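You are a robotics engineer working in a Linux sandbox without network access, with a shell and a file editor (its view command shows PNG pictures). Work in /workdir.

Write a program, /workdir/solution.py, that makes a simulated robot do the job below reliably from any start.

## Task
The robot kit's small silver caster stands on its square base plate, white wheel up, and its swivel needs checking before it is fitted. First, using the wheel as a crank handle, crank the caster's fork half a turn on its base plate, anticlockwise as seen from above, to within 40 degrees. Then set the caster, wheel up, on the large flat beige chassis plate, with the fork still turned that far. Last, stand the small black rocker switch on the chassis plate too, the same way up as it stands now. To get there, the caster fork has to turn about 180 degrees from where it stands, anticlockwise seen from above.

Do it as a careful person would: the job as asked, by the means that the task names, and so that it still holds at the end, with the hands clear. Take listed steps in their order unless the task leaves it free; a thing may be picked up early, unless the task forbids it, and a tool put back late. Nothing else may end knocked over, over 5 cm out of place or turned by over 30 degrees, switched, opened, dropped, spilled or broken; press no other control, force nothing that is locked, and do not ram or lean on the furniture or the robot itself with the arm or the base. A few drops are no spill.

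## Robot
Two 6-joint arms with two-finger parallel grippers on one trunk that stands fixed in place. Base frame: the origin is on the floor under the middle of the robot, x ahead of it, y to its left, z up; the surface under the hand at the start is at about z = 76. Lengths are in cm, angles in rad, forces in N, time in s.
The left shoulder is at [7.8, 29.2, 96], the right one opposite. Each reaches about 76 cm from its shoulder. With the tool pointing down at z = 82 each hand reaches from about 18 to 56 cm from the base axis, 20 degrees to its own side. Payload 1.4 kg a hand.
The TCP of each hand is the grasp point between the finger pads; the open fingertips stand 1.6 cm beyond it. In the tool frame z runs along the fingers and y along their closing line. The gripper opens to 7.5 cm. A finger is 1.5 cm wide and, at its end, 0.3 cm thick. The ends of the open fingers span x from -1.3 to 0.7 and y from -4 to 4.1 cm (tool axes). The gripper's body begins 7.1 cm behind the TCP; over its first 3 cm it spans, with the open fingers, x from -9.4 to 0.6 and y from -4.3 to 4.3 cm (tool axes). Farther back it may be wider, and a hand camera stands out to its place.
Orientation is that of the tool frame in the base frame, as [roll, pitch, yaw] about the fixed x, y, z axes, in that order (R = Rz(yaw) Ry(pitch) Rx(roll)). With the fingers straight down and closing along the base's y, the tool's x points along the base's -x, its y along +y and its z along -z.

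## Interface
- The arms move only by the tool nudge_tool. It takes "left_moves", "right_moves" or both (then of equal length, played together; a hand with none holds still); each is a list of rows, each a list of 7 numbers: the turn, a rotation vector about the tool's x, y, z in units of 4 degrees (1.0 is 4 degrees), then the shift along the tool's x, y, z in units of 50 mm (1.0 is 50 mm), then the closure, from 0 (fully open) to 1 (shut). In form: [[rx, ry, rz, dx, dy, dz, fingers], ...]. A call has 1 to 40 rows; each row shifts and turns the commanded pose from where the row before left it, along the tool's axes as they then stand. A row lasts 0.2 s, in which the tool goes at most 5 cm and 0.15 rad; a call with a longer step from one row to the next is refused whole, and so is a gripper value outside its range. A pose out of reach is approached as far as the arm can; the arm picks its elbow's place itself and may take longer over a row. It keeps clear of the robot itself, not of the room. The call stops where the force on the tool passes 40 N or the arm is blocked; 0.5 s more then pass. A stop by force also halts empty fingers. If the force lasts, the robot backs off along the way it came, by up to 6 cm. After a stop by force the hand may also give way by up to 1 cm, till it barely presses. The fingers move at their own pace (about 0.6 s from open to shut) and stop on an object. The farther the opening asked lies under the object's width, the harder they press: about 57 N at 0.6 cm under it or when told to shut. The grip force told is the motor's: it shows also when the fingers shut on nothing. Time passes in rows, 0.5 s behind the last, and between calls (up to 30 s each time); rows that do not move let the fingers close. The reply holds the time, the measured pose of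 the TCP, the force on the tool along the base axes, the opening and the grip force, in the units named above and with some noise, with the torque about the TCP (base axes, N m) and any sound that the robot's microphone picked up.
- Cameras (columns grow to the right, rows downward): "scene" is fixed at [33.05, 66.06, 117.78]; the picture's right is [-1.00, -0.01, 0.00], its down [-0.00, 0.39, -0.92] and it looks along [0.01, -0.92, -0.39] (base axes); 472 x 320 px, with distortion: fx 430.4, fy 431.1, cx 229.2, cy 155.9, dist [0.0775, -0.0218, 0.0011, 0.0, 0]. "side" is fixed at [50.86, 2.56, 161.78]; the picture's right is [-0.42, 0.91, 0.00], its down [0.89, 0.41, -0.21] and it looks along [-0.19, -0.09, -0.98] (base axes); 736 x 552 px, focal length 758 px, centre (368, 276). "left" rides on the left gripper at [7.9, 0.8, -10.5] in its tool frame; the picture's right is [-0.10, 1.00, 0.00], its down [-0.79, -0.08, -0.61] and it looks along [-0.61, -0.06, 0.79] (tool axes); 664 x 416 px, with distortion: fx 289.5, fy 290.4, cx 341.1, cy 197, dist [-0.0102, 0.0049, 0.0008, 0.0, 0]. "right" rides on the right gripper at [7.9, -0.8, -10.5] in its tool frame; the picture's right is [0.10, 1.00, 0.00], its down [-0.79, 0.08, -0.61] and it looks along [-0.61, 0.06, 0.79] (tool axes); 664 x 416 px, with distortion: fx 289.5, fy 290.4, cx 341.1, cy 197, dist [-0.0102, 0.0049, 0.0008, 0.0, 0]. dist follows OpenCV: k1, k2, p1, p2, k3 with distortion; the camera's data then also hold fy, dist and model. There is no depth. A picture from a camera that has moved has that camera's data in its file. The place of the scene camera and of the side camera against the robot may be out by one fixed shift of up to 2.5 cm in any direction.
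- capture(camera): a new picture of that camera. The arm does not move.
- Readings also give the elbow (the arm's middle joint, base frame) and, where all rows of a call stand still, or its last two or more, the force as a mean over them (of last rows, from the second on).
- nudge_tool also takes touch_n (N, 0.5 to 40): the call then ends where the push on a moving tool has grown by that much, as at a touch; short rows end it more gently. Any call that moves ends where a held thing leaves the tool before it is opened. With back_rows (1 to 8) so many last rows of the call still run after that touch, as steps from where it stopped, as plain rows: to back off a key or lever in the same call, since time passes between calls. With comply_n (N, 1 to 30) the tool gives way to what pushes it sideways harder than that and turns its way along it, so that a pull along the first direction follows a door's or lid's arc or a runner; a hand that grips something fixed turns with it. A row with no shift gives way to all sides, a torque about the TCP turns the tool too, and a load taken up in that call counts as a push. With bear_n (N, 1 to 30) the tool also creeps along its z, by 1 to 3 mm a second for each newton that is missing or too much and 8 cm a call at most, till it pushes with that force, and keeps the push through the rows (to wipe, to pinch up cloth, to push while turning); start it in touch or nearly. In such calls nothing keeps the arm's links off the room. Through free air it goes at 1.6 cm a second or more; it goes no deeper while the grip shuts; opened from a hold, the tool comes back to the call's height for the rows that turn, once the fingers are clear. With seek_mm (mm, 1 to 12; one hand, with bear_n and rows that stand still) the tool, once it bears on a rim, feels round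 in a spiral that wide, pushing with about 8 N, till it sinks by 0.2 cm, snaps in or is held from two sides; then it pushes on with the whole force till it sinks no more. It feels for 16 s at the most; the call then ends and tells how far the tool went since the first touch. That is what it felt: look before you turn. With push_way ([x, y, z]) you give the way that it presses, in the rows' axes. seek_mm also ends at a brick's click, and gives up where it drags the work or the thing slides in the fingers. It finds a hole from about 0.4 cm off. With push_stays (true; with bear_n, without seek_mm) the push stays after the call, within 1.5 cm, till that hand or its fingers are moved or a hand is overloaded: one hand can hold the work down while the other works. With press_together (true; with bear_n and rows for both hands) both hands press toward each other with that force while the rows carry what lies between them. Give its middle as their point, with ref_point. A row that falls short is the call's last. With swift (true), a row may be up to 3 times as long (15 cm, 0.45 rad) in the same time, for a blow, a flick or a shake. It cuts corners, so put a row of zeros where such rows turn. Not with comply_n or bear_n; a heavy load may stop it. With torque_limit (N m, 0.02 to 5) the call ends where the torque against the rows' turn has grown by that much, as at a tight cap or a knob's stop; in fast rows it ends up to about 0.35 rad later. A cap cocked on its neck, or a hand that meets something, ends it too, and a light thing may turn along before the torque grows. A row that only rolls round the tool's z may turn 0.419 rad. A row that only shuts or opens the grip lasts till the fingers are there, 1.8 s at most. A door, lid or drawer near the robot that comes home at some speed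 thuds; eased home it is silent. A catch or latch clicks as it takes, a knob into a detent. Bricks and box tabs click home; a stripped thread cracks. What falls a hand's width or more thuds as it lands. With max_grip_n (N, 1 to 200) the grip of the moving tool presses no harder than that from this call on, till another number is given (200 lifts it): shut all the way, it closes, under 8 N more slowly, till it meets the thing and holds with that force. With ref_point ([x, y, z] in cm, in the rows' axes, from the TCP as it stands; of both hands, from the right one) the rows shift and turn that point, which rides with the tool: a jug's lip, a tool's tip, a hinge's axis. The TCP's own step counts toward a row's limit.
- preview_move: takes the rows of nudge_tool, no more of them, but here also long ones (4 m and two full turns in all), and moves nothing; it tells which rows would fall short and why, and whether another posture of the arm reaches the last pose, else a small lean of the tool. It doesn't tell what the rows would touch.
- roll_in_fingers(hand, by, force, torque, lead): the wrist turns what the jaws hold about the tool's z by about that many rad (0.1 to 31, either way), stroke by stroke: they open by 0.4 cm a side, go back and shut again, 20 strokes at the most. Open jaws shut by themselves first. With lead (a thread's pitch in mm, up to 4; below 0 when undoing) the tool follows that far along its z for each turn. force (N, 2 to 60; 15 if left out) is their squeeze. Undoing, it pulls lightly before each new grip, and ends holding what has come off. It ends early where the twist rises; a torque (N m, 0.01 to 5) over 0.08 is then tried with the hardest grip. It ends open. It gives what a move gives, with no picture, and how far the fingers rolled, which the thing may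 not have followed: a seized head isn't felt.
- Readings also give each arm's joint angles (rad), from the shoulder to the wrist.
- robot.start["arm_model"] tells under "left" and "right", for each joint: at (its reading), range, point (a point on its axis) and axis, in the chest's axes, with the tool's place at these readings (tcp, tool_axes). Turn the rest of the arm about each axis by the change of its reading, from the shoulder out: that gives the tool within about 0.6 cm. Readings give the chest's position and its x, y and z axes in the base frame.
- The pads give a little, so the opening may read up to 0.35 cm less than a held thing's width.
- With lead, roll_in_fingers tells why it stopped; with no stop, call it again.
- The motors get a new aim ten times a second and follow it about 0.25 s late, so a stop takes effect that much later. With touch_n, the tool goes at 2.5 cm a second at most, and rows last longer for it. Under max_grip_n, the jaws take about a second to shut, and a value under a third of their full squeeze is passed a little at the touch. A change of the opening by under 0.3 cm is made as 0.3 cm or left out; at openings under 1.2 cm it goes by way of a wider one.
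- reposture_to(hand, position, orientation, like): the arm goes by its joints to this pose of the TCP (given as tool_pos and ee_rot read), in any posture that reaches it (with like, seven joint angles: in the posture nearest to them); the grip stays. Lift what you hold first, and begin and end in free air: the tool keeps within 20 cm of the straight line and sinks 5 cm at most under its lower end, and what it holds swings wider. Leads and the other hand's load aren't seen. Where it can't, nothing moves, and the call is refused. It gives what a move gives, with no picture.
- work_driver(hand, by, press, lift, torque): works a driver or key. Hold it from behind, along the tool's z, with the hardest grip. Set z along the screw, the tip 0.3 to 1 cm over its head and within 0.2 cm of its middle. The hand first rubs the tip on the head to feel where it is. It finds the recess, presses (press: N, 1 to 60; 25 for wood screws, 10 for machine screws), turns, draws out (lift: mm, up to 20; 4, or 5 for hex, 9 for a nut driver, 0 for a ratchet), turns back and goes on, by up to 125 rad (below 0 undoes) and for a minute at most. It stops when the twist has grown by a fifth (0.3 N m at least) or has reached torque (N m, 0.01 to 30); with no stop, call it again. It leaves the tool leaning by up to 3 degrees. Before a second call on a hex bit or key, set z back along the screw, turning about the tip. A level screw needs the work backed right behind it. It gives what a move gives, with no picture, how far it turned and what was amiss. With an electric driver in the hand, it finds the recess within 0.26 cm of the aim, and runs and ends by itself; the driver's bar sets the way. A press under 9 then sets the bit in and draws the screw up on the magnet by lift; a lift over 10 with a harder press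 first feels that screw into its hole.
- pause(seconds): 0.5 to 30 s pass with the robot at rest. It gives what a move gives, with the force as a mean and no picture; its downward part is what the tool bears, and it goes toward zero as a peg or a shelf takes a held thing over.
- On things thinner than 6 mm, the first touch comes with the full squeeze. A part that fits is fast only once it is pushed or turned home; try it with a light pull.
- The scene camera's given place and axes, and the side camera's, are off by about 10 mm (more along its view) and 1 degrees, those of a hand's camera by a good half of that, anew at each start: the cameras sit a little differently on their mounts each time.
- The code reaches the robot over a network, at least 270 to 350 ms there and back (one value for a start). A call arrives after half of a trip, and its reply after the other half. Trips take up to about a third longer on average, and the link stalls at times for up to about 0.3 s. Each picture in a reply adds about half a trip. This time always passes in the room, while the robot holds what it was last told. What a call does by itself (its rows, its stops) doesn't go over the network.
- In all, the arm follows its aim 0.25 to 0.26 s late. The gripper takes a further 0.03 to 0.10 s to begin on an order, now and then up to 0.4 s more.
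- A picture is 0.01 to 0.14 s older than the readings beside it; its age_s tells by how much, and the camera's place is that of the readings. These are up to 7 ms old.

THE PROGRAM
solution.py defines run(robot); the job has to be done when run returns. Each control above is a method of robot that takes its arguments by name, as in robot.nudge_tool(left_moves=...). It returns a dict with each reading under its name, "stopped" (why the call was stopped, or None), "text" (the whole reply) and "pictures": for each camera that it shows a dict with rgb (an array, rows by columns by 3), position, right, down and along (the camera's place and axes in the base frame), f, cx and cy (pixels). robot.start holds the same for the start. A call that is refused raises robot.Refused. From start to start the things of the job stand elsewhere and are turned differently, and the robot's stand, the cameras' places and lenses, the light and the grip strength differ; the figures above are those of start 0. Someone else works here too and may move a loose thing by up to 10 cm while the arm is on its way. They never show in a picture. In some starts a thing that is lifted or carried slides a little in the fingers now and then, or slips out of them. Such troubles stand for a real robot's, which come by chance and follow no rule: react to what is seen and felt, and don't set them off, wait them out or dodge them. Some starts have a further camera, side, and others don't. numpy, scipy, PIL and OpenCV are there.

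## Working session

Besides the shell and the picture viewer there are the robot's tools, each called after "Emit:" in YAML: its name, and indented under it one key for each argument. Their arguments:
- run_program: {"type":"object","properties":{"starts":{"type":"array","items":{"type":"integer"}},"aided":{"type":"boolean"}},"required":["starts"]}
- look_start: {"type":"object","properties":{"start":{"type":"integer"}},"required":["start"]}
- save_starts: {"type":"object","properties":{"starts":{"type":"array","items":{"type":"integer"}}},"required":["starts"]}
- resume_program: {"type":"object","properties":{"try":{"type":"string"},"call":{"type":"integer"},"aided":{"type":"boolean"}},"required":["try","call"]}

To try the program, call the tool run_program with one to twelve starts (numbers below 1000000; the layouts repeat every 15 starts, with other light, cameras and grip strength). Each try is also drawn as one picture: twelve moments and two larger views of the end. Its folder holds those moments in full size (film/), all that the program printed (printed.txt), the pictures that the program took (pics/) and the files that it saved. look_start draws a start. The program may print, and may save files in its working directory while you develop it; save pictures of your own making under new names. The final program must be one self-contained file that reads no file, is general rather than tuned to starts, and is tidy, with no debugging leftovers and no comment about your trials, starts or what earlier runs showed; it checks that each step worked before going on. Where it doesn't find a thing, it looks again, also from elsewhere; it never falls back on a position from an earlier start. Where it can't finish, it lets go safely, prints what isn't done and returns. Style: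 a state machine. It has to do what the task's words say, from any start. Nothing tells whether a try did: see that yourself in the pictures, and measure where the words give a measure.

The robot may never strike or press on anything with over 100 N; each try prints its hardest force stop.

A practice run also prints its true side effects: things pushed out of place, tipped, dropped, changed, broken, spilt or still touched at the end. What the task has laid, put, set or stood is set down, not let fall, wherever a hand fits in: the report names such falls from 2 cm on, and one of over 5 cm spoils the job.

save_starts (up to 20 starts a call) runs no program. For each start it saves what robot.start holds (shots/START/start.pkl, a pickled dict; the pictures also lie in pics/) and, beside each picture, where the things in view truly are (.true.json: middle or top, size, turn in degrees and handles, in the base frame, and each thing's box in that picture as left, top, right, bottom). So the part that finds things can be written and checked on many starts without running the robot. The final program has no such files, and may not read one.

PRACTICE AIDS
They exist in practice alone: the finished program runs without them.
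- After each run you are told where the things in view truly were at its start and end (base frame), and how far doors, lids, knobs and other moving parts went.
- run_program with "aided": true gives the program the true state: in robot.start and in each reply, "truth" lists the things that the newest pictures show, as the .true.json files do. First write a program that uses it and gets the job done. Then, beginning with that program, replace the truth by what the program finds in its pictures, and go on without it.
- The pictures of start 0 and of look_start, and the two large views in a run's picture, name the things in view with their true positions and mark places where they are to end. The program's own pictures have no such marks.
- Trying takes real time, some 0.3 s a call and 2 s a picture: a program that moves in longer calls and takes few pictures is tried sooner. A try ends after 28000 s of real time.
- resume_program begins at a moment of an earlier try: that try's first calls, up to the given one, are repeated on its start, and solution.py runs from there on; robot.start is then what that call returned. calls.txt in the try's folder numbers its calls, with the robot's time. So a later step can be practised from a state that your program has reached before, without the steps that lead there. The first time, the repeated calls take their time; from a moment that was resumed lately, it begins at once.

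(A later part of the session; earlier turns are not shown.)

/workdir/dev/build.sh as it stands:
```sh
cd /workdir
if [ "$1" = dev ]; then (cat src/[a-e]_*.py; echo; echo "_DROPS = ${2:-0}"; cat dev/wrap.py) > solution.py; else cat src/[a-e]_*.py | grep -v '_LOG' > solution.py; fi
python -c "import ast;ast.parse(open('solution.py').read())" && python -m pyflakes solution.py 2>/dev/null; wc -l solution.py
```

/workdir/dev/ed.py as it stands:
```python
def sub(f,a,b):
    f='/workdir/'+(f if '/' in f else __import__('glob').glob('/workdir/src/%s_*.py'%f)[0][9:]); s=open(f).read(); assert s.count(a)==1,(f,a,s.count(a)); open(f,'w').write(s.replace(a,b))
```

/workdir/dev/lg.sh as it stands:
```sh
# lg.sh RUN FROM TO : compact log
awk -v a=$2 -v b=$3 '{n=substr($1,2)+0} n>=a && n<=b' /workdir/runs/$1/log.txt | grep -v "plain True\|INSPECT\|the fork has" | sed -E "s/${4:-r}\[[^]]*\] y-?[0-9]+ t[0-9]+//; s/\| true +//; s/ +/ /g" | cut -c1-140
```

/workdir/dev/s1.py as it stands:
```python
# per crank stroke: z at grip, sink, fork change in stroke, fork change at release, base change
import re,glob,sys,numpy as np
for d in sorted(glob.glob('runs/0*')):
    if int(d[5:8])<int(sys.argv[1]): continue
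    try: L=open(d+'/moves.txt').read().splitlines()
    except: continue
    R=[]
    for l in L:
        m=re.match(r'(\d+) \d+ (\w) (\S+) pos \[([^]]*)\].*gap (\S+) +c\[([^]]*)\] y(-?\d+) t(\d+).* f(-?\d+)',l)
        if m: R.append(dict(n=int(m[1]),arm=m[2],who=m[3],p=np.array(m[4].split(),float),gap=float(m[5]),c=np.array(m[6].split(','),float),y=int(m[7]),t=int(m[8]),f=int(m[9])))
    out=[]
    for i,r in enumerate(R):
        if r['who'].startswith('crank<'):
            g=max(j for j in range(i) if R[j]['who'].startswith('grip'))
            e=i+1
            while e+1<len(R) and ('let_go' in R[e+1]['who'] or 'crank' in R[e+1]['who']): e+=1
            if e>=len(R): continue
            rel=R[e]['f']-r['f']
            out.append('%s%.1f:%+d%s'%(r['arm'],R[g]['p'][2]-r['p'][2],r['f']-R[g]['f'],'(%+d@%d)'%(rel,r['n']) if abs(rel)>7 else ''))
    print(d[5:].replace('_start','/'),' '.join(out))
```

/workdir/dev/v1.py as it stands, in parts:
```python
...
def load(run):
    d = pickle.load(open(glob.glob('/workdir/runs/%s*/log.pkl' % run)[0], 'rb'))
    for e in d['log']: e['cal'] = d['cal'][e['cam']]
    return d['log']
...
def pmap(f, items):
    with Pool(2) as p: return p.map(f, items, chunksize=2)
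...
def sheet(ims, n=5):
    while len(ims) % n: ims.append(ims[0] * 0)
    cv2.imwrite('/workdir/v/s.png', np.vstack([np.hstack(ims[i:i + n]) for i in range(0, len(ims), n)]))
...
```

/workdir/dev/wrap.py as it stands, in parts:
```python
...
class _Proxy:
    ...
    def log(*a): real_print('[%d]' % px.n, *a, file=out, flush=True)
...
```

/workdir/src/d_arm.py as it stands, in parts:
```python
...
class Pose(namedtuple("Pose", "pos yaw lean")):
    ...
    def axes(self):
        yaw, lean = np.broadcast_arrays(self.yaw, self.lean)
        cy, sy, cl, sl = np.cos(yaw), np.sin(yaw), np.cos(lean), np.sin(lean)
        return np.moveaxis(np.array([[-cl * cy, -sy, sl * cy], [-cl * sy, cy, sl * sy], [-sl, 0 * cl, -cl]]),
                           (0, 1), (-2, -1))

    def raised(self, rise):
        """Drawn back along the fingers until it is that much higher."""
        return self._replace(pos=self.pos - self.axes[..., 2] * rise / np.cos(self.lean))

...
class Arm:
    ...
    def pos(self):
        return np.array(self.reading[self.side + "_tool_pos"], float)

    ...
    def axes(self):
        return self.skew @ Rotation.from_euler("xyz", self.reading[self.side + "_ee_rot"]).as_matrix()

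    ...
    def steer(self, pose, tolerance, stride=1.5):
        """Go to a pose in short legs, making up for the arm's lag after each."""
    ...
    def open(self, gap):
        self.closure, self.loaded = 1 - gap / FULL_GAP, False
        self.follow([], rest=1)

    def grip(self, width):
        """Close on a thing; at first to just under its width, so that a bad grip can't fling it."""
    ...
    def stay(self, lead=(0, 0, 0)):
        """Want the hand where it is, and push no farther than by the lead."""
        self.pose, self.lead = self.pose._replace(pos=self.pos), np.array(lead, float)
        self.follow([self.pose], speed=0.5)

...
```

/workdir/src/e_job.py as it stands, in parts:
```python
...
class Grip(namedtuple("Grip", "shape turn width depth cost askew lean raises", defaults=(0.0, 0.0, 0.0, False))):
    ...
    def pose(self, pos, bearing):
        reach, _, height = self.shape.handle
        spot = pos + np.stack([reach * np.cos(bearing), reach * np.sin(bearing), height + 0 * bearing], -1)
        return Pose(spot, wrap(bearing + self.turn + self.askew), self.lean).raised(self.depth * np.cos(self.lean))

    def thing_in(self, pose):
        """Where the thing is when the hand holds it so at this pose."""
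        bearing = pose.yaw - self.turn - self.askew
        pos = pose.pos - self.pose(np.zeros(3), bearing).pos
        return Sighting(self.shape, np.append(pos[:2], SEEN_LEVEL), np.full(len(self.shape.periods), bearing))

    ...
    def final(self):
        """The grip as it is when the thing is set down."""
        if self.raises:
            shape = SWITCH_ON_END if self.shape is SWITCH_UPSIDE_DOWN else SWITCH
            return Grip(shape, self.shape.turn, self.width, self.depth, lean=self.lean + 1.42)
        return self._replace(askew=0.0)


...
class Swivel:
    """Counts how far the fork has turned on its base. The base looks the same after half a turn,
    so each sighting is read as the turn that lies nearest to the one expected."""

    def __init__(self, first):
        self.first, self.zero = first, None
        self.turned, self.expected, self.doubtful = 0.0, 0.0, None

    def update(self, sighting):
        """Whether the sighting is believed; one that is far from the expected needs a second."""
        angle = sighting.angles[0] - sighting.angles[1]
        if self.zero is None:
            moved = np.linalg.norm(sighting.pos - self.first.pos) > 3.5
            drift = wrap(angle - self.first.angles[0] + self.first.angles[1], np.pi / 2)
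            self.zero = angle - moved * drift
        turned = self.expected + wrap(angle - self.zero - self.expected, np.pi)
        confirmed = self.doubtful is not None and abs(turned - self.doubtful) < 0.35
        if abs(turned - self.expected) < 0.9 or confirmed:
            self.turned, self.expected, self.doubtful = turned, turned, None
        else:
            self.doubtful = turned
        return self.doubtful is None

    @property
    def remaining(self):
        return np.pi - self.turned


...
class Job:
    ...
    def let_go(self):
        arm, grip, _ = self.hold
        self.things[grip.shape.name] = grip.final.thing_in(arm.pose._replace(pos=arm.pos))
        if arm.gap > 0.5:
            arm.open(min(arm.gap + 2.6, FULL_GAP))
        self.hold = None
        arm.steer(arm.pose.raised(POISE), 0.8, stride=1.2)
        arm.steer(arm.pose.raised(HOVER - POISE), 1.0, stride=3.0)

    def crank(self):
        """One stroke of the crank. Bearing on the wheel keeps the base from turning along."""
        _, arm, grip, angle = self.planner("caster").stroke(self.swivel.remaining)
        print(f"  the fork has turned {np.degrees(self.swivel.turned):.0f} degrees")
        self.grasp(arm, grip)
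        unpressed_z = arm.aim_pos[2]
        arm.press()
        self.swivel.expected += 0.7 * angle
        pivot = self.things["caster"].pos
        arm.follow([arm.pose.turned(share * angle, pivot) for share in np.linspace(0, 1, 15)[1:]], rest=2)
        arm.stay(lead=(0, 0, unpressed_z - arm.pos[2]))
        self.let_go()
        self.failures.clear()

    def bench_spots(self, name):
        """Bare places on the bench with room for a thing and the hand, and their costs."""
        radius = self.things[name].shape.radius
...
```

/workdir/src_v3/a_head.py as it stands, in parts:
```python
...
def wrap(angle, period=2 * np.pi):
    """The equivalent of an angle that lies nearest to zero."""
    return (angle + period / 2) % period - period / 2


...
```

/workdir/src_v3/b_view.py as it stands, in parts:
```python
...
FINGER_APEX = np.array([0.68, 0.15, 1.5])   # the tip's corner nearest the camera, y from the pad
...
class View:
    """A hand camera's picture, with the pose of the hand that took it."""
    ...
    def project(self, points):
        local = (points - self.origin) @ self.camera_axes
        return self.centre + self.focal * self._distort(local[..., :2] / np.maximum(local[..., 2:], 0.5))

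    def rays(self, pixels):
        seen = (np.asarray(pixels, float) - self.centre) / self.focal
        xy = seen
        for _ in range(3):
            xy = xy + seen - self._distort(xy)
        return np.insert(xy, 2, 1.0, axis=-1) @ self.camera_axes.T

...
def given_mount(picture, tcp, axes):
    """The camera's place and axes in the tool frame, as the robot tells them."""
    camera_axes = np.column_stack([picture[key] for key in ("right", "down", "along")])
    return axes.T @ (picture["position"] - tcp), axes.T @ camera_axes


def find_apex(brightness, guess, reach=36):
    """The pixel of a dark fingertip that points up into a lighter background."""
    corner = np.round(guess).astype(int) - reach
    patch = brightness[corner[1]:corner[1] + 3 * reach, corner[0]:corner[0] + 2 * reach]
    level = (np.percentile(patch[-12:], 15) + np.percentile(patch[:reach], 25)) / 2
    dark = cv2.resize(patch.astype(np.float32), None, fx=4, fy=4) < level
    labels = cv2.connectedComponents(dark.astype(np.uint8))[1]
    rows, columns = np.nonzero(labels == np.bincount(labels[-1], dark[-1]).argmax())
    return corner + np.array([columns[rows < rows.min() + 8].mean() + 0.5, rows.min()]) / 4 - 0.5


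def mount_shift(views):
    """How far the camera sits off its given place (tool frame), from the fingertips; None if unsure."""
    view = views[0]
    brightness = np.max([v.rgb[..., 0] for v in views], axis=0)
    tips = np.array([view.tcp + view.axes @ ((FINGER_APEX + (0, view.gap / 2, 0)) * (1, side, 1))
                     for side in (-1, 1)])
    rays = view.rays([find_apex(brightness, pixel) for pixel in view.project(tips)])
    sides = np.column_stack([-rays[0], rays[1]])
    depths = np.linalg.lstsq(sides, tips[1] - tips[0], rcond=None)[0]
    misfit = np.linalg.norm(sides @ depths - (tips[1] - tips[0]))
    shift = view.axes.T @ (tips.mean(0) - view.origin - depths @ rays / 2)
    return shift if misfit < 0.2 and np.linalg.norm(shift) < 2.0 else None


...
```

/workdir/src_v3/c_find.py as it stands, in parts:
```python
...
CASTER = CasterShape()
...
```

```bash
cd /workdir && sed -i "s/startswith('grip'))/startswith('grip') or j==0)/" dev/s1.py && python dev/s1.py 11; grep -m3 crank runs/011_start52/moves.txt | cut -c1-200
```

```text
011/46 l17.7:+71 l17.8:+131 l17.9:+184
011/47 r17.2:+67(-11@89) r17.4:+98 r17.5:+151 r17.4:+183
011/48 r17.5:+60 r17.6:+121 r17.6:+177
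011/49 l17.4:+64(-28@36) l17.4:+88 l17.6:+136 l17.6:+181
011/50 r17.5:+62 r16.9:+113 r17.6:+149(+25@124)
011/51 r17.3:+62 r17.4:+118 r17.5:+173
011/52 l17.0:+69 r17.5:+138 r17.6:+186
013/49 l16.8:+63 l17.7:+125 l17.7:+182
013/53 r16.8:+62 l17.6:+124 l17.6:+177
013/54 l17.7:+66 l17.8:+125 l18.0:+181
013/55 l17.7:+72 l17.7:+127 l17.6:+179 l17.1:+173
013/56 l17.7:+66(-11@36) r17.4:+128 l17.6:+181(+10@86)
013/57 
013/58 l17.5:+68 l17.6:+121(+16@100) l17.7:+181
013/59 l17.7:+73 l17.6:+131 l17.8:+172(-8@878) l17.8:+179
014/60 l0.0:+59 l0.1:+60 l0.4:+60
014/61 l0.7:+62 l0.8:+59 l0.9:+62 l0.2:+28
014/63 r0.3:+59 r0.6:+40 r0.4:+60
014/64 l0.8:+59 l0.8:+60 l0.7:+61
015/63 r0.7:+52 r0.7:+45 r0.6:+35 r0.8:+43 r0.9:-48
015/64 l0.8:+59 l0.4:+59 l0.8:+60
015/65 r0.5:+54 r0.9:+56 r0.5:+32 r0.5:+35
015/66 l1.4:+57 l0.6:+60 l0.3:+53
016/67 r0.9:+61 r0.2:+47 r0.6:+41(+10@141) r0.5:+25
016/68 l0.5:+52 l0.4:+63 l0.0:+60
016/69 l0.5:+62 l0.2:+61 l0.8:+32(-22@135) l0.3:+45 l0.5:+19
016/70 l0.4:+59 l0.6:+60 l0.1:+64
016/72 r1.1:+54 r0.5:+56 r0.7:+54(-17@176) r0.3:+13
016/74 l0.6:+68 l0.6:+17 l0.2:+37 l0.6:+38(-68@201) l0.5:+51 l0.5:+49 r0.8:+26
016/76 l0.7:+67 l0.8:+55 l0.8:+58
016/77 r0.2:+57 r0.2:+35 r0.4:+34
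017/78 r0.8:+41 r0.6:+42 r0.2:+46 r0.6:+49
017/79 l0.6:+59 l0.9:+60 l0.5:+59
017/80 r0.2:+60 r0.4:+58 r0.4:+33 r0.5:+30
017/81 l0.6:+61 l0.4:+62 l0.6:+57(-67@125) l0.7:+50(-25@150) l0.8:+29
017/86 r0.5:+49 l0.4:+51(-11@95) l0.6:+54 l0.5:+47
017/88 l0.3:+48 l0.7:+64 l0.3:+33 l0.7:+44
017/90 l0.0:+59 l0.7:+60 l0.3:+60
017/92 r0.1:+57 r0.0:+60 r0.1:+53
193 318 l press<crank pos [40.51 -7.84 79.14] err [-0.05 -0.    0.57] lead [-0.15  0.47 -0.84] rot [-0.4 -0.2 -0. ] F [ 0.63 -0.39  3.92] gap 2.41  c[42.6, -6.3, 76.1] y102 t0 r[41.9, 12.7, 76.7] y50 
194 320 l press<crank pos [40.48 -7.86 78.91] err [-0.08 -0.02  0.74] lead [-0.15  0.47 -0.84] rot [-0.6 -0.2  0. ] F [ 2.09 -2.31  4.7 ] gap 2.43  c[42.6, -6.3, 76.1] y102 t0 r[41.9, 12.7, 76.7] y50 
195 322 l press<crank pos [40.48 -7.85 78.86] err [-0.08 -0.01  1.09] lead [-0.15  0.47 -0.84] rot [-0.6 -0.2  0. ] F [-2.06  2.77  5.65] gap 2.43  c[42.6, -6.3, 76.1] y102 t0 r[41.9, 12.7, 76.7] y50 
```

```bash
cd /workdir && python - <<'E'
import re,glob,numpy as np
# mover events: caster shifts >2 cm while no finger is shut on it and hand is high
for d in sorted(glob.glob('runs/0*')):
    try: L=open(d+'/moves.txt').read().splitlines()
    except: continue
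    R=[]
    for l in L:
        m=re.match(r'(\d+) \d+ (\w) (\S+) pos \[([^]]*)\].*gap (\S+) +c\[([^]]*)\] y(-?\d+) t(\d+).* f(-?\d+)',l)
        if m: R.append(dict(n=int(m[1]),who=m[3],p=np.array(m[4].split(),float),gap=float(m[5]),c=np.array(m[6].split(','),float),y=int(m[7]),t=int(m[8]),f=int(m[9])))
    i=1
    while i<len(R)-3:
        a,b=R[i-1],R[i]
        if np.linalg.norm(a['c']-b['c'])>1 and b['gap']>3 and a['gap']>3 and min(a['p'][2],b['p'][2])>80.5:
            e=R[i+2]; print(d[5:],b['n'],b['who'],'shift %.1f'%np.linalg.norm(e['c']-a['c']),'base %+d'%((e['y']-a['y']+180)%360-180),'fork %+d'%(e['f']-a['f']),'f',a['f']); i+=3
        i+=1
E
```

```text
010_start45 26 steer<grasp shift 9.8 base -56 fork -12 f 0
013_start55 342 steer<grasp shift 7.6 base -66 fork -6 f 124
014_start61 109 steer<grasp shift 8.2 base -12 fork -27 f 181
016_start74 31 steer<grasp shift 6.6 base -57 fork -11 f 0
017_start78 28 steer<grasp shift 4.3 base +36 fork +10 f 0
017_start86 29 steer<grasp shift 8.7 base -30 fork -22 f 0
```

```bash
cd /workdir && python - <<'E'
exec(open('dev/ed.py').read())
sub('e','''    """Counts how far the fork has turned on its base. The base looks the same after half a turn,
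    so each sighting is read as the turn that lies nearest to the one expected."""

    def __init__(self, first):
        self.first, self.zero = first, None
        self.turned, self.expected, self.doubtful = 0.0, 0.0, None

    def update(self, sighting):
        """Whether the sighting is believed; one that is far from the expected needs a second."""
        angle = sighting.angles[0] - sighting.angles[1]
        if self.zero is None:
            moved = np.linalg.norm(sighting.pos - self.first.pos) > 3.5
            drift = wrap(angle - self.first.angles[0] + self.first.angles[1], np.pi / 2)
            self.zero = angle - moved * drift
        turned = self.expected + wrap(angle - self.zero - self.expected, np.pi)
        confirmed = self.doubtful is not None and abs(turned - self.doubtful) < 0.35
        if abs(turned - self.expected) < 0.9 or confirmed:
            self.turned, self.expected, self.doubtful = turned, turned, None
''','''    """Counts how far the fork has turned on its base. The base looks the same after half a turn,
    so each sighting is read as the turn that takes the least unexpected movement of fork and base."""

    def __init__(self, first):
        self.first, self.zero = first, None
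        self.turned, self.doubtful = 0.0, None
        self.expected, self.expected_bearing = 0.0, None

    def update(self, sighting):
        """Whether the sighting is believed; one that is far from the expected needs a second."""
        bearing, base_yaw = sighting.angles
        if self.zero is None:
            moved = np.linalg.norm(sighting.pos - self.first.pos) > 3.5
            drift = wrap(bearing - base_yaw - self.first.angles[0] + self.first.angles[1], np.pi / 2)
            self.zero, self.expected_bearing = bearing - base_yaw - moved * drift, bearing
        guess = self.expected + wrap(bearing - self.expected_bearing) / 2
        turned = guess + wrap(bearing - base_yaw - self.zero - guess, np.pi)
        confirmed = self.doubtful is not None and abs(turned - self.doubtful) < 0.35
        if abs(turned - self.expected) < 0.9 or confirmed:
            self.turned, self.doubtful = turned, None
            self.expected, self.expected_bearing = turned, bearing
''')
sub('e','''        self.things[grip.shape.name] = grip.final.thing_in(arm.pose._replace(pos=arm.pos))
''','''        self.things[grip.shape.name] = grip.final.thing_in(arm.pose._replace(pos=arm.pos))
        if grip.shape is CASTER:
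            self.swivel.expected_bearing = self.things["caster"].angles[0]
''')
sub('e','''        arm.stay(lead=(0, 0, unpressed_z - arm.pos[2]))
        self.let_go()
''','''        arm.stay(lead=(0, 0, unpressed_z - arm.pos[2]))
        # One finger stands between the fork's cheeks; opened wide down there, it would drag them round.
        arm.open(grip.width + 0.6)
        arm.steer(arm.pose.raised(1.0), 0.4, stride=1.2)
        self.let_go()
''')
E
sh dev/build.sh dev 0
```

```text
1367 solution.py
```

Emit:
run_program:
  starts: [96,104,99,102,97,106]
  aided: true

```text
start 96: the program ran to its end; ended at 797 s after 421 calls; force stops 0; side effects: none; picture: runs/018_start96/film.png
truly, at the start (base frame, cm): caster fork middle [46.6, 11.2, 76.7], turned to -0.0 degrees (shut 0.0, open 360.0); caster middle [46.6, 11.1, 76.1], turned 35.0 degrees; chassis plate middle [47.3, -11.9, 76.1], turned 83.0 degrees; rocker switch middle [47.1, 5.7, 76.7], turned -70.0 degrees; caster wheel middle [46.1, 12.5, 78.0], turned to 0.0 degrees (shut 0.0, open 360.0); rocker middle [47.1, 5.7, 77.5], turned to 11.0 degrees (shut 11.0, open -11.0); wire offcut middle [63.8, -8.2, 77.5], turned -104.0 degrees; wire offcut middle [65.0, -8.5, 77.5], turned -92.0 degrees; steel parts dish middle [65.0, -8.5, 78.1], turned -90.0 degrees; wire offcut middle [66.2, -8.8, 77.5], turned -80.0 degrees; soldering tile middle [66.5, -26.5, 76.3], turned -88.0 degrees; sprung contact middle [65.0, 16.2, 78.9], slid to 0.0 (shut 0.0, open 0.3); cross screwdriver middle [70.0, 4.5, 77.5], turned -4.0 degrees; test key middle [65.6, 10.6, 78.3], slid to -0.0 (shut 0.0, open 0.3); solder reel middle [67.2, -37.6, 77.3], turned -90.0 degrees; pliers middle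 [46.8, -51.8, 76.8], turned -20.0 degrees
truly, at the end (base frame, cm): caster fork middle [46.6, 11.2, 76.7], turned to -0.0 degrees (shut 0.0, open 360.0); caster middle [46.6, 11.1, 76.1], turned 35.0 degrees; chassis plate middle [47.3, -11.9, 76.1], turned 83.0 degrees; rocker switch middle [47.1, 5.7, 76.7], turned -70.0 degrees; pliers middle [46.8, -51.8, 76.8], turned -20.0 degrees; sponge middle [41.0, -66.0, 77.6]; caster wheel middle [46.1, 12.5, 78.0], turned to 0.0 degrees (shut 0.0, open 360.0); battery lead middle [63.6, 34.8, 76.2]; solder reel middle [67.2, -37.6, 77.3], turned -90.0 degrees; battery clip middle [64.0, 31.2, 76.3], turned -95.0 degrees; 9 volt battery middle [65.7, 42.3, 76.8], turned -90.0 degrees; AA battery middle [65.3, 46.2, 76.7], turned 0.0 degrees; kitchen scale tare button middle [50.4, -70.5, 77.9], slid to -0.0 (shut 0.0, open 0.2); AA battery middle [65.3, 47.6, 76.7], turned 0.0 degrees; AA battery middle [65.3, 49.1, 76.7], turned 0.0 degrees; barrel plug middle [66.4, 37.5, 76.4], turned -89.0 degrees
truly, parts that move: caster fork turns from 0 (shut) to 360 (open) degrees: -0 at the start, -0 to -0 on the way, -0 at the end; caster wheel turns from 0 (shut) to 360 (open) degrees: 0 at the start, 0 to 0 on the way, 0 at the end; rocker turns from 11 (shut) to -11 (open) degrees: 11 at the start, 11 to 11 on the way, 11 at the end; sprung contact slides from 0 (shut) to 3 (open) mm: 0 at the start, 0 to 0 on the way, 0 at the end; test key slides from 0 (shut) to 3 (open) mm: -0 at the start, -0 to -0 on the way, -0 at the end; ribbon end turns from 0 (shut) to 75 (open) degrees: -0 at the start, -0 to -0 on the way, -0 at the end; ribbon end turns from 0 (shut) to 75 (open) degrees: -0 at the start, -0 to -0 on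 the way, -0 at the end; ribbon span turns from 0 (shut) to 75 (open) degrees: -0.8 at the start, -0.8 to -0.7 on the way, -0.8 at the end
SURVEY SB: the right fingertips are not clear in the pictures; SURVEY SB: the right fingertips are not clear in the pictures; SURVEY SB: the right fingertips are not clear in the pictures; SURVEY SB: the right fingertips are not clear in the pictures; SURVEY SB: the right fingertips are not clear in the pictures; SURVEY SB: the right fingertips are not clear in the pictures; SURVEY SB: the right fingertips are not clear in the pictures; SURVEY SB: the right fingertips are not clear in the pictures; SURVEY SB: the right fingertips are not clear in the pictures; SURVEY SB: the right fingertips are not clear in the pictures; SURVEY SB: the right fingertips are not clear in the pictures; SURVEY SB: the right fingertips are not clear in the pictures; SURVEY SB: the right fingertips are not clear in the pictures; SURVEY SB: the right fingertips are not clear in the pictures; SURVEY SB: the rig cpu 4

start 104: the program ran to its end; ended at 396 s after 251 calls; force stops 0; side effects: none; picture: runs/018_start104/film.png
truly, at the start (base frame, cm): caster fork middle [50.5, 17.7, 76.7], turned to -0.0 degrees (shut 0.0, open 360.0); caster middle [50.5, 17.9, 76.1], turned -171.0 degrees; chassis plate middle [53.7, -14.2, 76.1], turned -24.0 degrees; rocker switch middle [51.4, 4.3, 76.7], turned -173.0 degrees; rocker middle [51.4, 4.3, 77.5], turned to 11.0 degrees (shut 11.0, open -11.0); caster wheel middle [50.3, 16.4, 78.0], turned to 0.0 degrees (shut 0.0, open 360.0); wire offcut middle [73.8, -3.2, 77.5], turned -104.0 degrees; pliers middle [56.8, -46.8, 76.8], turned -20.0 degrees; wire offcut middle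 [75.0, -3.5, 77.5], turned -92.0 degrees; steel parts dish middle [75.0, -3.5, 78.1], turned -90.0 degrees; soldering tile middle [76.5, -21.5, 76.3], turned -88.0 degrees
truly, at the end (base frame, cm): caster fork middle [50.9, -13.6, 77.0], turned to 167.6 degrees (shut 0.0, open 360.0); caster middle [51.1, -13.7, 76.4], turned -102.0 degrees; chassis plate middle [53.8, -14.2, 76.1], turned -24.0 degrees; rocker switch middle [59.4, -16.5, 77.0], turned -174.0 degrees; pliers middle [56.8, -46.8, 76.8], turned -20.0 degrees; sponge middle [51.0, -61.0, 77.6]; caster wheel middle [49.9, -12.7, 78.4], turned to -14.5 degrees (shut 0.0, open 360.0); rocker middle [59.4, -16.5, 77.8], turned to 11.0 degrees (shut 11.0, open -11.0); kitchen scale tare button middle [60.4, -65.5, 77.9], slid to -0.0 (shut 0.0, open 0.2)
truly, parts that move: caster fork turns from 0 (shut) to 360 (open) degrees: -0 at the start, -0 to 177.3 on the way, 167.6 at the end; rocker turns from 11 (shut) to -11 (open) degrees: 11 at the start, 11 to 11 on the way, 11 at the end; caster wheel turns from 0 (shut) to 360 (open) degrees: 0 at the start, -16.7 to 105.3 on the way, -14.5 at the end; kitchen scale tare button slides from 0 (shut) to 2 (open) mm: -0 at the start, -0 to -0 on the way, -0 at the end; sprung contact slides from 0 (shut) to 3 (open) mm: 0 at the start, 0 to 0 on the way, 0 at the end; test key slides from 0 (shut) to 3 (open) mm: -0 at the start, -0 to -0 on the way, -0 at the end; ribbon end turns from 0 (shut) to 75 (open) degrees: -0 at the start, -0 to -0 on the way, -0 at the end; ribbon end turns from 0 (shut) to 75 (open) degrees: -0 at the start, -0 to -0 on the way, -0 at the end
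SURVEY CRANK 0 (l5) CRANK 60 (l0) CRANK 107 (l5) CRANK 139 (l5) CASTER (l30) SWITCH (r30) CHECK Done: the fork is turned by 168 degrees; both parts stand on the plate. cpu 29

start 99: the program ran to its end; ended at 371 s after 238 calls; force stops 0; side effects: none; picture: runs/018_start99/film.png
truly, at the start (base frame, cm): caster fork middle [50.2, 7.2, 76.7], turned to -0.0 degrees (shut 0.0, open 360.0); caster middle [50.1, 7.3, 76.1], turned -96.0 degrees; chassis plate middle [53.0, -12.7, 76.1], turned -90.0 degrees; rocker switch middle [43.8, -4.9, 76.7], turned 144.0 degrees; rocker middle [43.8, -4.9, 77.5], turned to 11.0 degrees (shut 11.0, open -11.0); caster wheel middle [51.5, 6.7, 78.0], turned to 0.0 degrees (shut 0.0, open 360.0)
truly, at the end (base frame, cm): caster fork middle [53.1, -9.2, 77.0], turned to 175.8 degrees (shut 0.0, open 360.0); caster middle [53.2, -9.3, 76.4], turned -98.0 degrees; chassis plate middle [53.0, -12.8, 76.1], turned -90.0 degrees; rocker switch middle [53.0, -18.6, 77.0], turned 143.0 degrees; pliers middle [51.8, -51.8, 76.8], turned -20.0 degrees; sponge middle [46.0, -66.0, 77.6]; rocker middle [53.0, -18.5, 77.8], turned to 11.0 degrees (shut 11.0, open -11.0); caster wheel middle [51.9, -8.6, 78.3], turned to 402.5 degrees (shut 0.0, open 360.0); battery lead middle [68.6, 34.8, 76.2]; kitchen scale tare button middle [55.4, -70.5, 77.9], slid to -0.0 (shut 0.0, open 0.2); battery clip middle [69.0, 31.2, 76.3], turned -95.0 degrees; solder reel middle [72.2, -37.6, 77.3], turned -90.0 degrees; kitchen scale middle [64.0, -65.0, 76.9], turned -90.0 degrees
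truly, parts that move: caster fork turns from 0 (shut) to 360 (open) degrees: -0 at the start, -0.1 to 180.9 on the way, 175.8 at the end; rocker turns from 11 (shut) to -11 (open) degrees: 11 at the start, 11 to 11 on the way, 11 at the end; caster wheel turns from 0 (shut) to 360 (open) degrees: 0 at the start, -2.3 to 402.5 on the way, 402.5 at the end; kitchen scale tare button slides from 0 (shut) to 2 (open) mm: -0 at the start, -0 to -0 on the way, -0 at the end; sprung contact slides from 0 (shut) to 3 (open) mm: 0 at the start, 0 to 0 on the way, 0 at the end; test key slides from 0 (shut) to 3 (open) mm: -0 at the start, -0 to -0 on the way, -0 at the end; ribbon end turns from 0 (shut) to 75 (open) degrees: -0 at the start, -0 to -0 on the way, -0 at the end; ribbon end turns from 0 (shut) to 75 (open) degrees: -0 at the start, -0 to -0 on the way, -0 at the end
SURVEY MAKE_ROOM (l20) SB: the left arm has lost what it held; CRANK 1 (l5) CRANK 63 (l5) CRANK 115 (l0) CASTER (l30) SWITCH (r10) ? CHECK Done: the fork is turned by 177 degrees; both parts stand on the plate. cpu 34

start 102: the program ran to its end; ended at 471 s after 271 calls; force stops 0; side effects: none; picture: runs/018_start102/film.png
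truly, at the start (base frame, cm): caster fork middle [65.9, 5.7, 76.7], turned to -0.0 degrees (shut 0.0, open 360.0); caster middle [66.0, 5.7, 76.1], turned 88.0 degrees; chassis plate middle [57.4, -8.5, 76.1], turned -86.0 degrees; rocker switch middle [44.0, -3.2, 76.7], turned -89.0 degrees; rocker middle [44.0, -3.2, 77.5], turned to 11.0 degrees (shut 11.0, open -11.0)
truly, at the end (base frame, cm): caster fork middle [57.3, -5.8, 77.0], turned to 165.4 degrees (shut 0.0, open 360.0); caster middle [57.1, -5.8, 76.4], turned 138.0 degrees; chassis plate middle [57.1, -8.2, 76.1], turned -87.0 degrees; rocker switch middle [57.2, -13.8, 77.0], turned -150.0 degrees; pliers middle [56.8, -51.8, 76.8], turned -20.0 degrees; sponge middle [51.0, -66.0, 77.6]; rocker middle [57.2, -13.8, 77.8], turned to 11.0 degrees (shut 11.0, open -11.0)
truly, parts that move: caster fork turns from 0 (shut) to 360 (open) degrees: -0 at the start, -8.1 to 180.3 on the way, 165.4 at the end; rocker turns from 11 (shut) to -11 (open) degrees: 11 at the start, 11 to 11 on the way, 11 at the end; caster wheel turns from 0 (shut) to 360 (open) degrees: 0 at the start, -34.7 to 330.3 on the way, -34.5 at the end; test key slides from 0 (shut) to 3 (open) mm: -0 at the start, -0 to -0 on the way, -0 at the end; ribbon end turns from 0 (shut) to 75 (open) degrees: -0 at the start, -0 to -0 on the way, -0 at the end; ribbon end turns from 0 (shut) to 75 (open) degrees: -0 at the start, -0 to -0 on the way, -0 at the end; ribbon span turns from 0 (shut) to 75 (open) degrees: -0.8 at the start, -0.8 to -0.8 on the way, -0.8 at the end; sprung contact slides from 0 (shut) to 3 (open) mm: 0 at the start, 0 to 0 on the way, 0 at the end
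SURVEY MAKE_ROOM (l40) SB: the caster has been moved; MAKE_ROOM (l40) ? CRANK -3 (r0) CRANK 53 (r5) CRANK 118 (r5) CASTER (r25) SWITCH (r20) CHECK Done: the fork is turned by 169 degrees; both parts stand on the plate. cpu 64

start 97: the program ran to its end; ended at 648 s after 408 calls; force stops 0; side effects: none; picture: runs/018_start97/film.png
truly, at the start (base frame, cm): caster fork middle [60.4, 20.9, 76.7], turned to -0.0 degrees (shut 0.0, open 360.0); caster middle [60.5, 20.8, 76.1], turned 44.0 degrees; chassis plate middle [48.8, -21.4, 76.1], turned -122.0 degrees; rocker switch middle [41.9, 12.7, 76.7], turned 50.0 degrees; rocker middle [41.9, 12.7, 77.5], turned to 11.0 degrees (shut 11.0, open -11.0); steel parts dish middle [70.0, -8.5, 78.1], turned -90.0 degrees; red lead middle [69.7, 55.8, 77.1]; battery holder middle [70.3, 56.3, 76.7], turned -90.0 degrees; AA battery middle [70.3, 50.5, 76.7], turned 0.0 degrees; AA battery middle [70.3, 49.1, 76.7], turned 0.0 degrees; AA battery middle [70.3, 47.7, 76.7], turned 0.0 degrees; AA battery middle [70.3, 46.2, 76.7], turned 0.0 degrees; caster wheel middle [59.8, 22.1, 78.0], turned to 0.0 degrees (shut 0.0, open 360.0)
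truly, at the end (base frame, cm): caster fork middle [50.0, -20.0, 77.0], turned to 189.8 degrees (shut 0.0, open 360.0); caster middle [50.1, -20.0, 76.4], turned -53.0 degrees; chassis plate middle [48.8, -21.4, 76.1], turned -122.0 degrees; rocker switch middle [46.1, -26.5, 77.0], turned 49.0 degrees; rocker middle [46.1, -26.4, 77.8], turned to 11.0 degrees (shut 11.0, open -11.0); pliers middle [51.8, -51.7, 76.8], turned -20.0 degrees; caster wheel middle [48.8, -20.7, 78.3], turned to -669.7 degrees (shut 0.0, open 360.0); sponge middle [46.0, -66.0, 77.6]; battery lead middle [68.6, 34.8, 76.2]; kitchen scale tare button middle [55.4, -70.5, 77.9], slid to -0.0 (shut 0.0, open 0.2); battery clip middle [69.0, 31.2, 76.3], turned -95.0 degrees; 9 volt battery middle [70.7, 42.3, 76.8], turned -90.0 degrees; AA battery middle [70.3, 46.2, 76.7], turned 0.0 degrees; AA battery middle [70.3, 47.7, 76.7], turned 0.0 degrees; barrel plug middle [71.4, 37.5, 76.4], turned -89.0 degrees; solder reel middle [72.2, -37.6, 77.3], turned -90.0 degrees
truly, parts that move: caster fork turns from 0 (shut) to 360 (open) degrees: -0 at the start, -7.5 to 227.3 on the way, 189.8 at the end; rocker turns from 11 (shut) to -11 (open) degrees: 11 at the start, 11 to 11 on the way, 11 at the end; caster wheel turns from 0 (shut) to 360 (open) degrees: 0 at the start, -702.6 to 8.8 on the way, -669.7 at the end; test key slides from 0 (shut) to 3 (open) mm: -0 at the start, -0 to -0 on the way, -0 at the end; ribbon end turns from 0 (shut) to 75 (open) degrees: -0 at the start, -0 to -0 on the way, -0 at the end; ribbon end turns from 0 (shut) to 75 (open) degrees: -0 at the start, -0 to -0 on the way, -0 at the end; sprung contact slides from 0 (shut) to 3 (open) mm: 0 at the start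, 0 to 0 on the way, 0 at the end; ribbon end turns from 0 (shut) to 75 (open) degrees: -0 at the start, -0 to -0 on the way, -0 at the end
SURVEY MAKE_ROOM (l25) SB: the caster has been moved; CRANK -19 (l15) CRANK 42 (l10) SB: the left fingers closed to 1.81 cm instead of 2.4 cm; CRANK 90 (l5) SB: the left arm has lost what it held; while getting clear: the left arm stopped in row 1 (left hand): the held th; CRANK 146 (l10) CRANK 214 (l15) SB: the left arm has lost what it held; CASTER (l15) CASTER (r10) SWITCH (l0) SWITCH (r5) CHECK Done: the fork is turned by 183 degrees; both parts stand on the plate. cpu 52

start 106: the program ran to its end; ended at 440 s after 276 calls; force stops 0; side effects: none; picture: runs/018_start106/film.png
truly, at the start (base frame, cm): caster fork middle [50.7, 21.0, 76.7], turned to -0.0 degrees (shut 0.0, open 360.0); caster middle [50.6, 21.1, 76.1], turned -104.0 degrees; chassis plate middle [56.5, -19.6, 76.1], turned -78.0 degrees; rocker switch middle [46.8, 2.8, 76.7], turned -122.0 degrees; rocker middle [46.8, 2.8, 77.5], turned to 11.0 degrees (shut 11.0, open -11.0); caster wheel middle [51.9, 20.3, 78.0], turned to 0.0 degrees (shut 0.0, open 360.0); wire offcut middle [73.8, -8.2, 77.5], turned -104.0 degrees
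truly, at the end (base frame, cm): caster fork middle [56.0, -17.7, 77.0], turned to 182.7 degrees (shut 0.0, open 360.0); caster middle [56.1, -17.6, 76.4], turned -28.0 degrees; chassis plate middle [56.4, -19.7, 76.1], turned -78.0 degrees; rocker switch middle [57.4, -25.6, 77.0], turned -166.0 degrees; pliers middle [56.8, -51.8, 76.8], turned -20.0 degrees; rocker middle [57.4, -25.6, 77.8], turned to 11.0 degrees (shut 11.0, open -11.0); caster wheel middle [55.1, -18.7, 78.3], turned to -586.5 degrees (shut 0.0, open 360.0); sponge middle [51.0, -66.0, 77.6]
truly, parts that move: caster fork turns from 0 (shut) to 360 (open) degrees: -0 at the start, -0 to 185.7 on the way, 182.7 at the end; rocker turns from 11 (shut) to -11 (open) degrees: 11 at the start, 11 to 11 on the way, 11 at the end; caster wheel turns from 0 (shut) to 360 (open) degrees: 0 at the start, -587.9 to 0 on the way, -586.5 at the end; sprung contact slides from 0 (shut) to 3 (open) mm: 0 at the start, 0 to 0 on the way, 0 at the end; test key slides from 0 (shut) to 3 (open) mm: -0 at the start, -0 to -0 on the way, -0 at the end; ribbon end turns from 0 (shut) to 75 (open) degrees: -0 at the start, -0 to -0 on the way, -0 at the end; ribbon end turns from 0 (shut) to 75 (open) degrees: -0 at the start, -0 to -0 on the way, -0 at the end; ribbon end turns from 0 (shut) to 75 (open) degrees: -0 at the start, -0 to -0 on the way, -0 at the end
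SURVEY CRANK 0 (l0) CRANK 58 (l5) CRANK 116 (l5) CASTER (l10) CASTER (r25) SWITCH (r20) CHECK Done: the fork is turned by 182 degrees; both parts stand on the plate. cpu 29
```

```bash
cd /workdir && cat > dev/v11.py <<'E'
# v11.py RUN first : fingertip calibration detail
exec(open('/workdir/dev/v1.py').read())
L=load(sys.argv[1]); ims=[]
for k in map(int,sys.argv[2:]):
    es=L[k:k+4]; views=[View(e['shot'][0],e['shot'][1],e['shot'][2],e['shot'][3],given_mount(*e['shot'][:3])) for e in es]
    view=views[0]; br=np.max([v.rgb[...,0] for v in views],axis=0)
    tips=np.array([view.tcp+view.axes@((FINGER_APEX+(0,view.gap/2,0))*(1,side,1)) for side in (-1,1)])
    g=view.project(tips); px=np.array([find_apex(br,p) for p in g]); rays=view.rays(px)
    sides=np.column_stack([-rays[0],rays[1]]); depths=np.linalg.lstsq(sides,tips[1]-tips[0],rcond=None)[0]
    print(es[0]['cam'],'gap',view.gap,'guess',g.ravel(),'found',px.ravel(),'misfit %.2f'%np.linalg.norm(sides@depths-(tips[1]-tips[0])),'shift',view.axes.T@(tips.mean(0)-view.origin-depths@rays/2))
    im=cv2.cvtColor(br,cv2.COLOR_GRAY2BGR); im=cv2.resize(im,None,fx=2,fy=2)
    for p in g: cv2.circle(im,tuple((p*2).astype(int)),3,(0,0,255),1)
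    for p in px: cv2.circle(im,tuple((p*2).astype(int)),3,(0,255,0),1)
    ims.append(im[380:780,420:920]); ims.append(cv2.resize(view.rgb[...,::-1],None,fx=2,fy=2)[380:780,420:920])
sheet(ims,2)
E
python dev/v11.py 018_start96 0 4
```

```text
left gap 4.5 guess [291.01 165.25 390.39 156.86] found [289.68 165.75 389.44 156.5 ] misfit 0.04 shift [-0.04  0.05  0.06]
right gap 4.5 guess [289.48 156.6  397.5  165.81] found [295.11 163.25 386.03 170.25] misfit 0.03 shift [ 1.49 -0.   -1.92]
```

View /workdir/v/s.png

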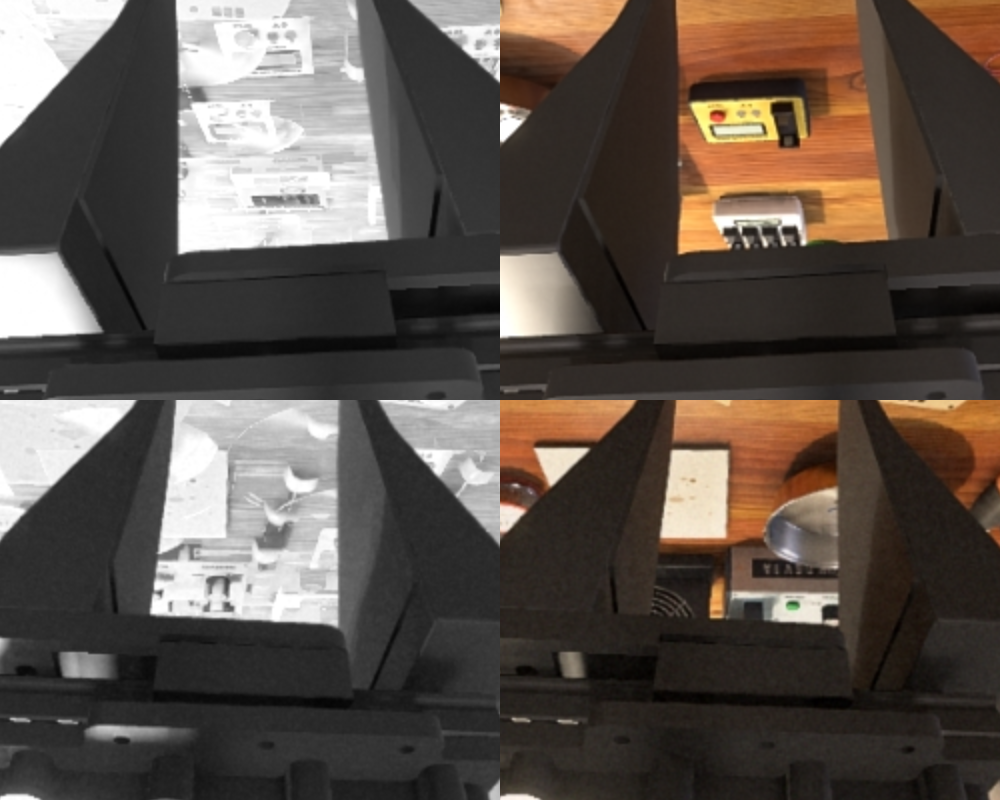

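```bash
cd /workdir && cat > dev/v12.py <<'E'
exec(open('/workdir/dev/v1.py').read())
def one(d):
    try: L=pickle.load(open(d,'rb'))['log']
    except Exception as e: return []
    out=[]
    if not isinstance(L,list) or not L or 'shot' not in L[0]: return []
    for k in (0,4):
        es=L[k:k+4]
        if len(es)<4 or len({e['cam'] for e in es})>1 or es[0]['shot'][3]<4: continue
        views=[View(e['shot'][0],e['shot'][1],e['shot'][2],e['shot'][3],given_mount(*e['shot'][:3])) for e in es]
        view=views[0]; br=np.max([v.rgb[...,0] for v in views],axis=0)
        tips=np.array([view.tcp+view.axes@((FINGER_APEX+(0,view.gap/2,0))*(1,side,1)) for side in (-1,1)])
        g=view.project(tips); px=np.array([find_apex(br,p) for p in g]); rays=view.rays(px)
        sides=np.column_stack([-rays[0],rays[1]]); depths=np.linalg.lstsq(sides,tips[1]-tips[0],rcond=None)[0]
        sh=view.camera_axes.T@(tips.mean(0)-view.origin-depths@rays/2)
        out.append((d.split('/')[-2],es[0]['cam'],np.linalg.norm(sides@depths-(tips[1]-tips[0])),sh,(px-g).ravel()))
    return out
R=sum(pmap(one,sorted(glob.glob('/workdir/runs/0*/log.pkl'))),[])
R=list({(r[0].split('start')[1],r[1]):r for r in R}.values())
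S=np.array([r[3] for r in R]); print(len(R),'mean',S.mean(0),'std',S.std(0),'max',np.abs(S).max(0),'misfit',np.percentile([r[2] for r in R],[50,90,99,100]),'px',np.abs([r[4] for r in R]).max(0))
for r in R:
    if r[2]>.13 or np.linalg.norm(r[3])>1.7 or np.abs(r[4]).max()>24: print(*r)
E
python dev/v12.py
```

```text
86 mean [ 0.04 -0.11  0.05] std [0.33 0.38 0.67] max [0.84 0.95 2.42] misfit [0.02 0.05 0.08 0.08] px [16.82 19.19 22.17 18.21]
016_start76 right 0.01287724493603422 [ 0.3  -0.45  1.93] [-15.05   5.12   1.18   6.01]
018_start96 right 0.03407621224606913 [ 0.14  0.01 -2.42] [  5.62   6.65 -11.47   4.44]
```

```bash
cd /workdir && python - <<'E'
exec(open('dev/ed.py').read())
sub('b','reach=36','reach=44')
sub('b','np.linalg.norm(shift) < 2.0','np.linalg.norm(shift) < 4.5')
E
python dev/v12.py; sh dev/lg.sh 018_start97 20 190 r | cut -c1-140
```

```text
86 mean [ 0.04 -0.11  0.05] std [0.33 0.38 0.67] max [0.84 0.95 2.42] misfit [0.02 0.04 0.08 0.08] px [16.82 19.19 22.16 18.21]
016_start76 right 0.013001611460862424 [ 0.3  -0.45  1.94] [-15.09   5.12   1.18   6.01]
018_start96 right 0.03409857610120304 [ 0.14  0.01 -2.42] [  5.62   6.65 -11.47   4.44]
[20] plate 7 (array([ 49., -21.]), 238) [0.7 1. ] ([48.8, -21.4], -122.0)
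[20] survey caster [61.02 19.16 78.2 ] [111. 45.] sc 1.12 mg 0.05 switch [42.94 12.7 76.21] [46.] sc 1.27 mg 0.71 (array([ 49., -21.]), 238)
[23] look 8 l z88.5 caster [61.32 20.96 77.53] [123. 43.] sc 0.96 mg 0.06 c[60.5, 20.8, 76.1] y44 t0 f-0
[23] MAKE_ROOM
[23] grasp left caster turn 180 askew 0 lean 25 width 1.9
[27] look 9 l z85.3 caster [61.31 21.6 76.97] [130. 40.] sc 0.90 mg 0.09 c[60.5, 20.8, 76.1] y44 t0 f-0
[30] look 10 l z82.2 caster [54.28 14.73 76.22] [67. -9.] sc 0.98 mg 0.11 c[53.9, 13.7, 76.1] y-5 t0 f-7
[30] setback: the caster has been moved
[32] look 11 l z85.7 caster [54.88 13.39 76.03] [53. -8.] sc 1.03 mg 0.10 c[53.9, 13.7, 76.1] y-5 t0 f-7
[32] CRANK
[32] grasp left caster turn -90 askew 0 lean 15 width 2.4
[36] look 12 l z83.8 caster [54.72 13.2 75.91] [54. -9.] sc 0.95 mg 0.10 c[53.9, 13.7, 76.1] y-5 t0 f-7
[39] look 13 l z81.4 caster [54.59 13.04 75.93] [49. -8.] sc 0.98 mg 0.08 c[53.9, 13.7, 76.1] y-5 t0 f-7
[49] gripped [55.27 14.21 78.88] 2.43 c[54.3, 13.6, 76.1] y-16 t0 f-6
[63] look 14 l z84.3 caster [54.6 12.82 76.68] [104. 161.] sc 1.09 mg 0.11 c[53.9, 13.3, 76.1] y-16 t0 f47
[63] CRANK
[63] grasp left caster turn -90 askew 0 lean 10 width 2.4
[67] look 15 l z85.0 caster [55. 13.13 76.37] [105. 162.] sc 1.11 mg 1.11 c[53.9, 13.3, 76.1] y-16 t0 f47
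[70] look 16 l z81.8 caster [54.7 13.06 76.22] [104. 162.] sc 1.15 mg 0.15 c[53.9, 13.3, 76.1] y-16 t0 f47
[75] setback: the left fingers closed to 1.81 cm instead of 2.4 cm
[82] look 17 l z83.9 caster [54.28 13.09 76.27] [157. 166.] sc 1.08 mg 0.07 c[53.3, 13.5, 76.1] y-16 t0 f98
[82] CRANK
[82] grasp left caster turn 90 askew 0 lean 5 width 2.4
[86] look 18 l z84.1 caster [54.04 13.34 76.64] [157. 161.] sc 1.18 mg 0.09 c[53.3, 13.5, 76.1] y-16 t0 f98
[90] look 19 l z82.0 caster [53.74 13.21 76.64] [156. 162.] sc 1.15 mg 1.15 c[53.3, 13.5, 76.1] y-16 t0 f98
[108] gripped [52.81 13.82 80.09] 2.38 c[53.8, 13.3, 76.1] y-16 t0 f100
[114] setback: the left arm has lost what it held
[115] while getting clear: the left arm stopped in row 1 (left hand): the held thing left the tool; the commanded pose is now the measured o
[122] look 20 l z86.4 caster [54.92 13.28 76.96] [-150. -196.] sc 1.16 mg 0.12 c[53.9, 13.3, 76.1] y-15 t0 f156
[122] CRANK
[122] grasp left caster turn 90 askew 0 lean 10 width 2.4
[126] look 21 l z84.6 caster [54.65 13.25 76.92] [-150. -198.] sc 1.18 mg 0.12 c[53.9, 13.3, 76.1] y-15 t0 f156
[131] look 22 l z82.4 caster [54.35 12.88 76.71] [-151. -198.] sc 1.18 mg 0.17 c[53.9, 13.3, 76.1] y-15 t0 f156
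[133] look 23 l z82.0 caster [54.3 12.76 76.83] [-150. -199.] sc 1.17 mg 0.15 c[53.9, 13.3, 76.1] y-15 t0 f156
[141] gripped [53.01 12.04 79.97] 2.39 c[54.2, 13.4, 76.1] y-15 t0 f153
[159] look 24 l z84.3 caster [55.18 12.68 76.94] [ -89. -203.] sc 1.13 mg 0.16 c[54.5, 13.0, 76.1] y-20 t0 f226
[159] CRANK
[159] grasp left caster turn 90 askew 0 lean 15 width 2.4
[163] look 25 l z84.5 caster [55.12 12.52 76.98] [ -88. -203.] sc 1.11 mg 0.13 c[54.5, 13.0, 76.1] y-20 t0 f226
[166] look 26 l z82.3 caster [54.99 12.51 76.84] [ -89. -203.] sc 1.09 mg 0.11 c[54.5, 13.0, 76.1] y-20 t0 f226
[184] gripped [54.77 10.96 80.21] 2.39 c[54.5, 13.2, 76.1] y-20 t0 f220
[190] setback: the left arm has lost what it held
```

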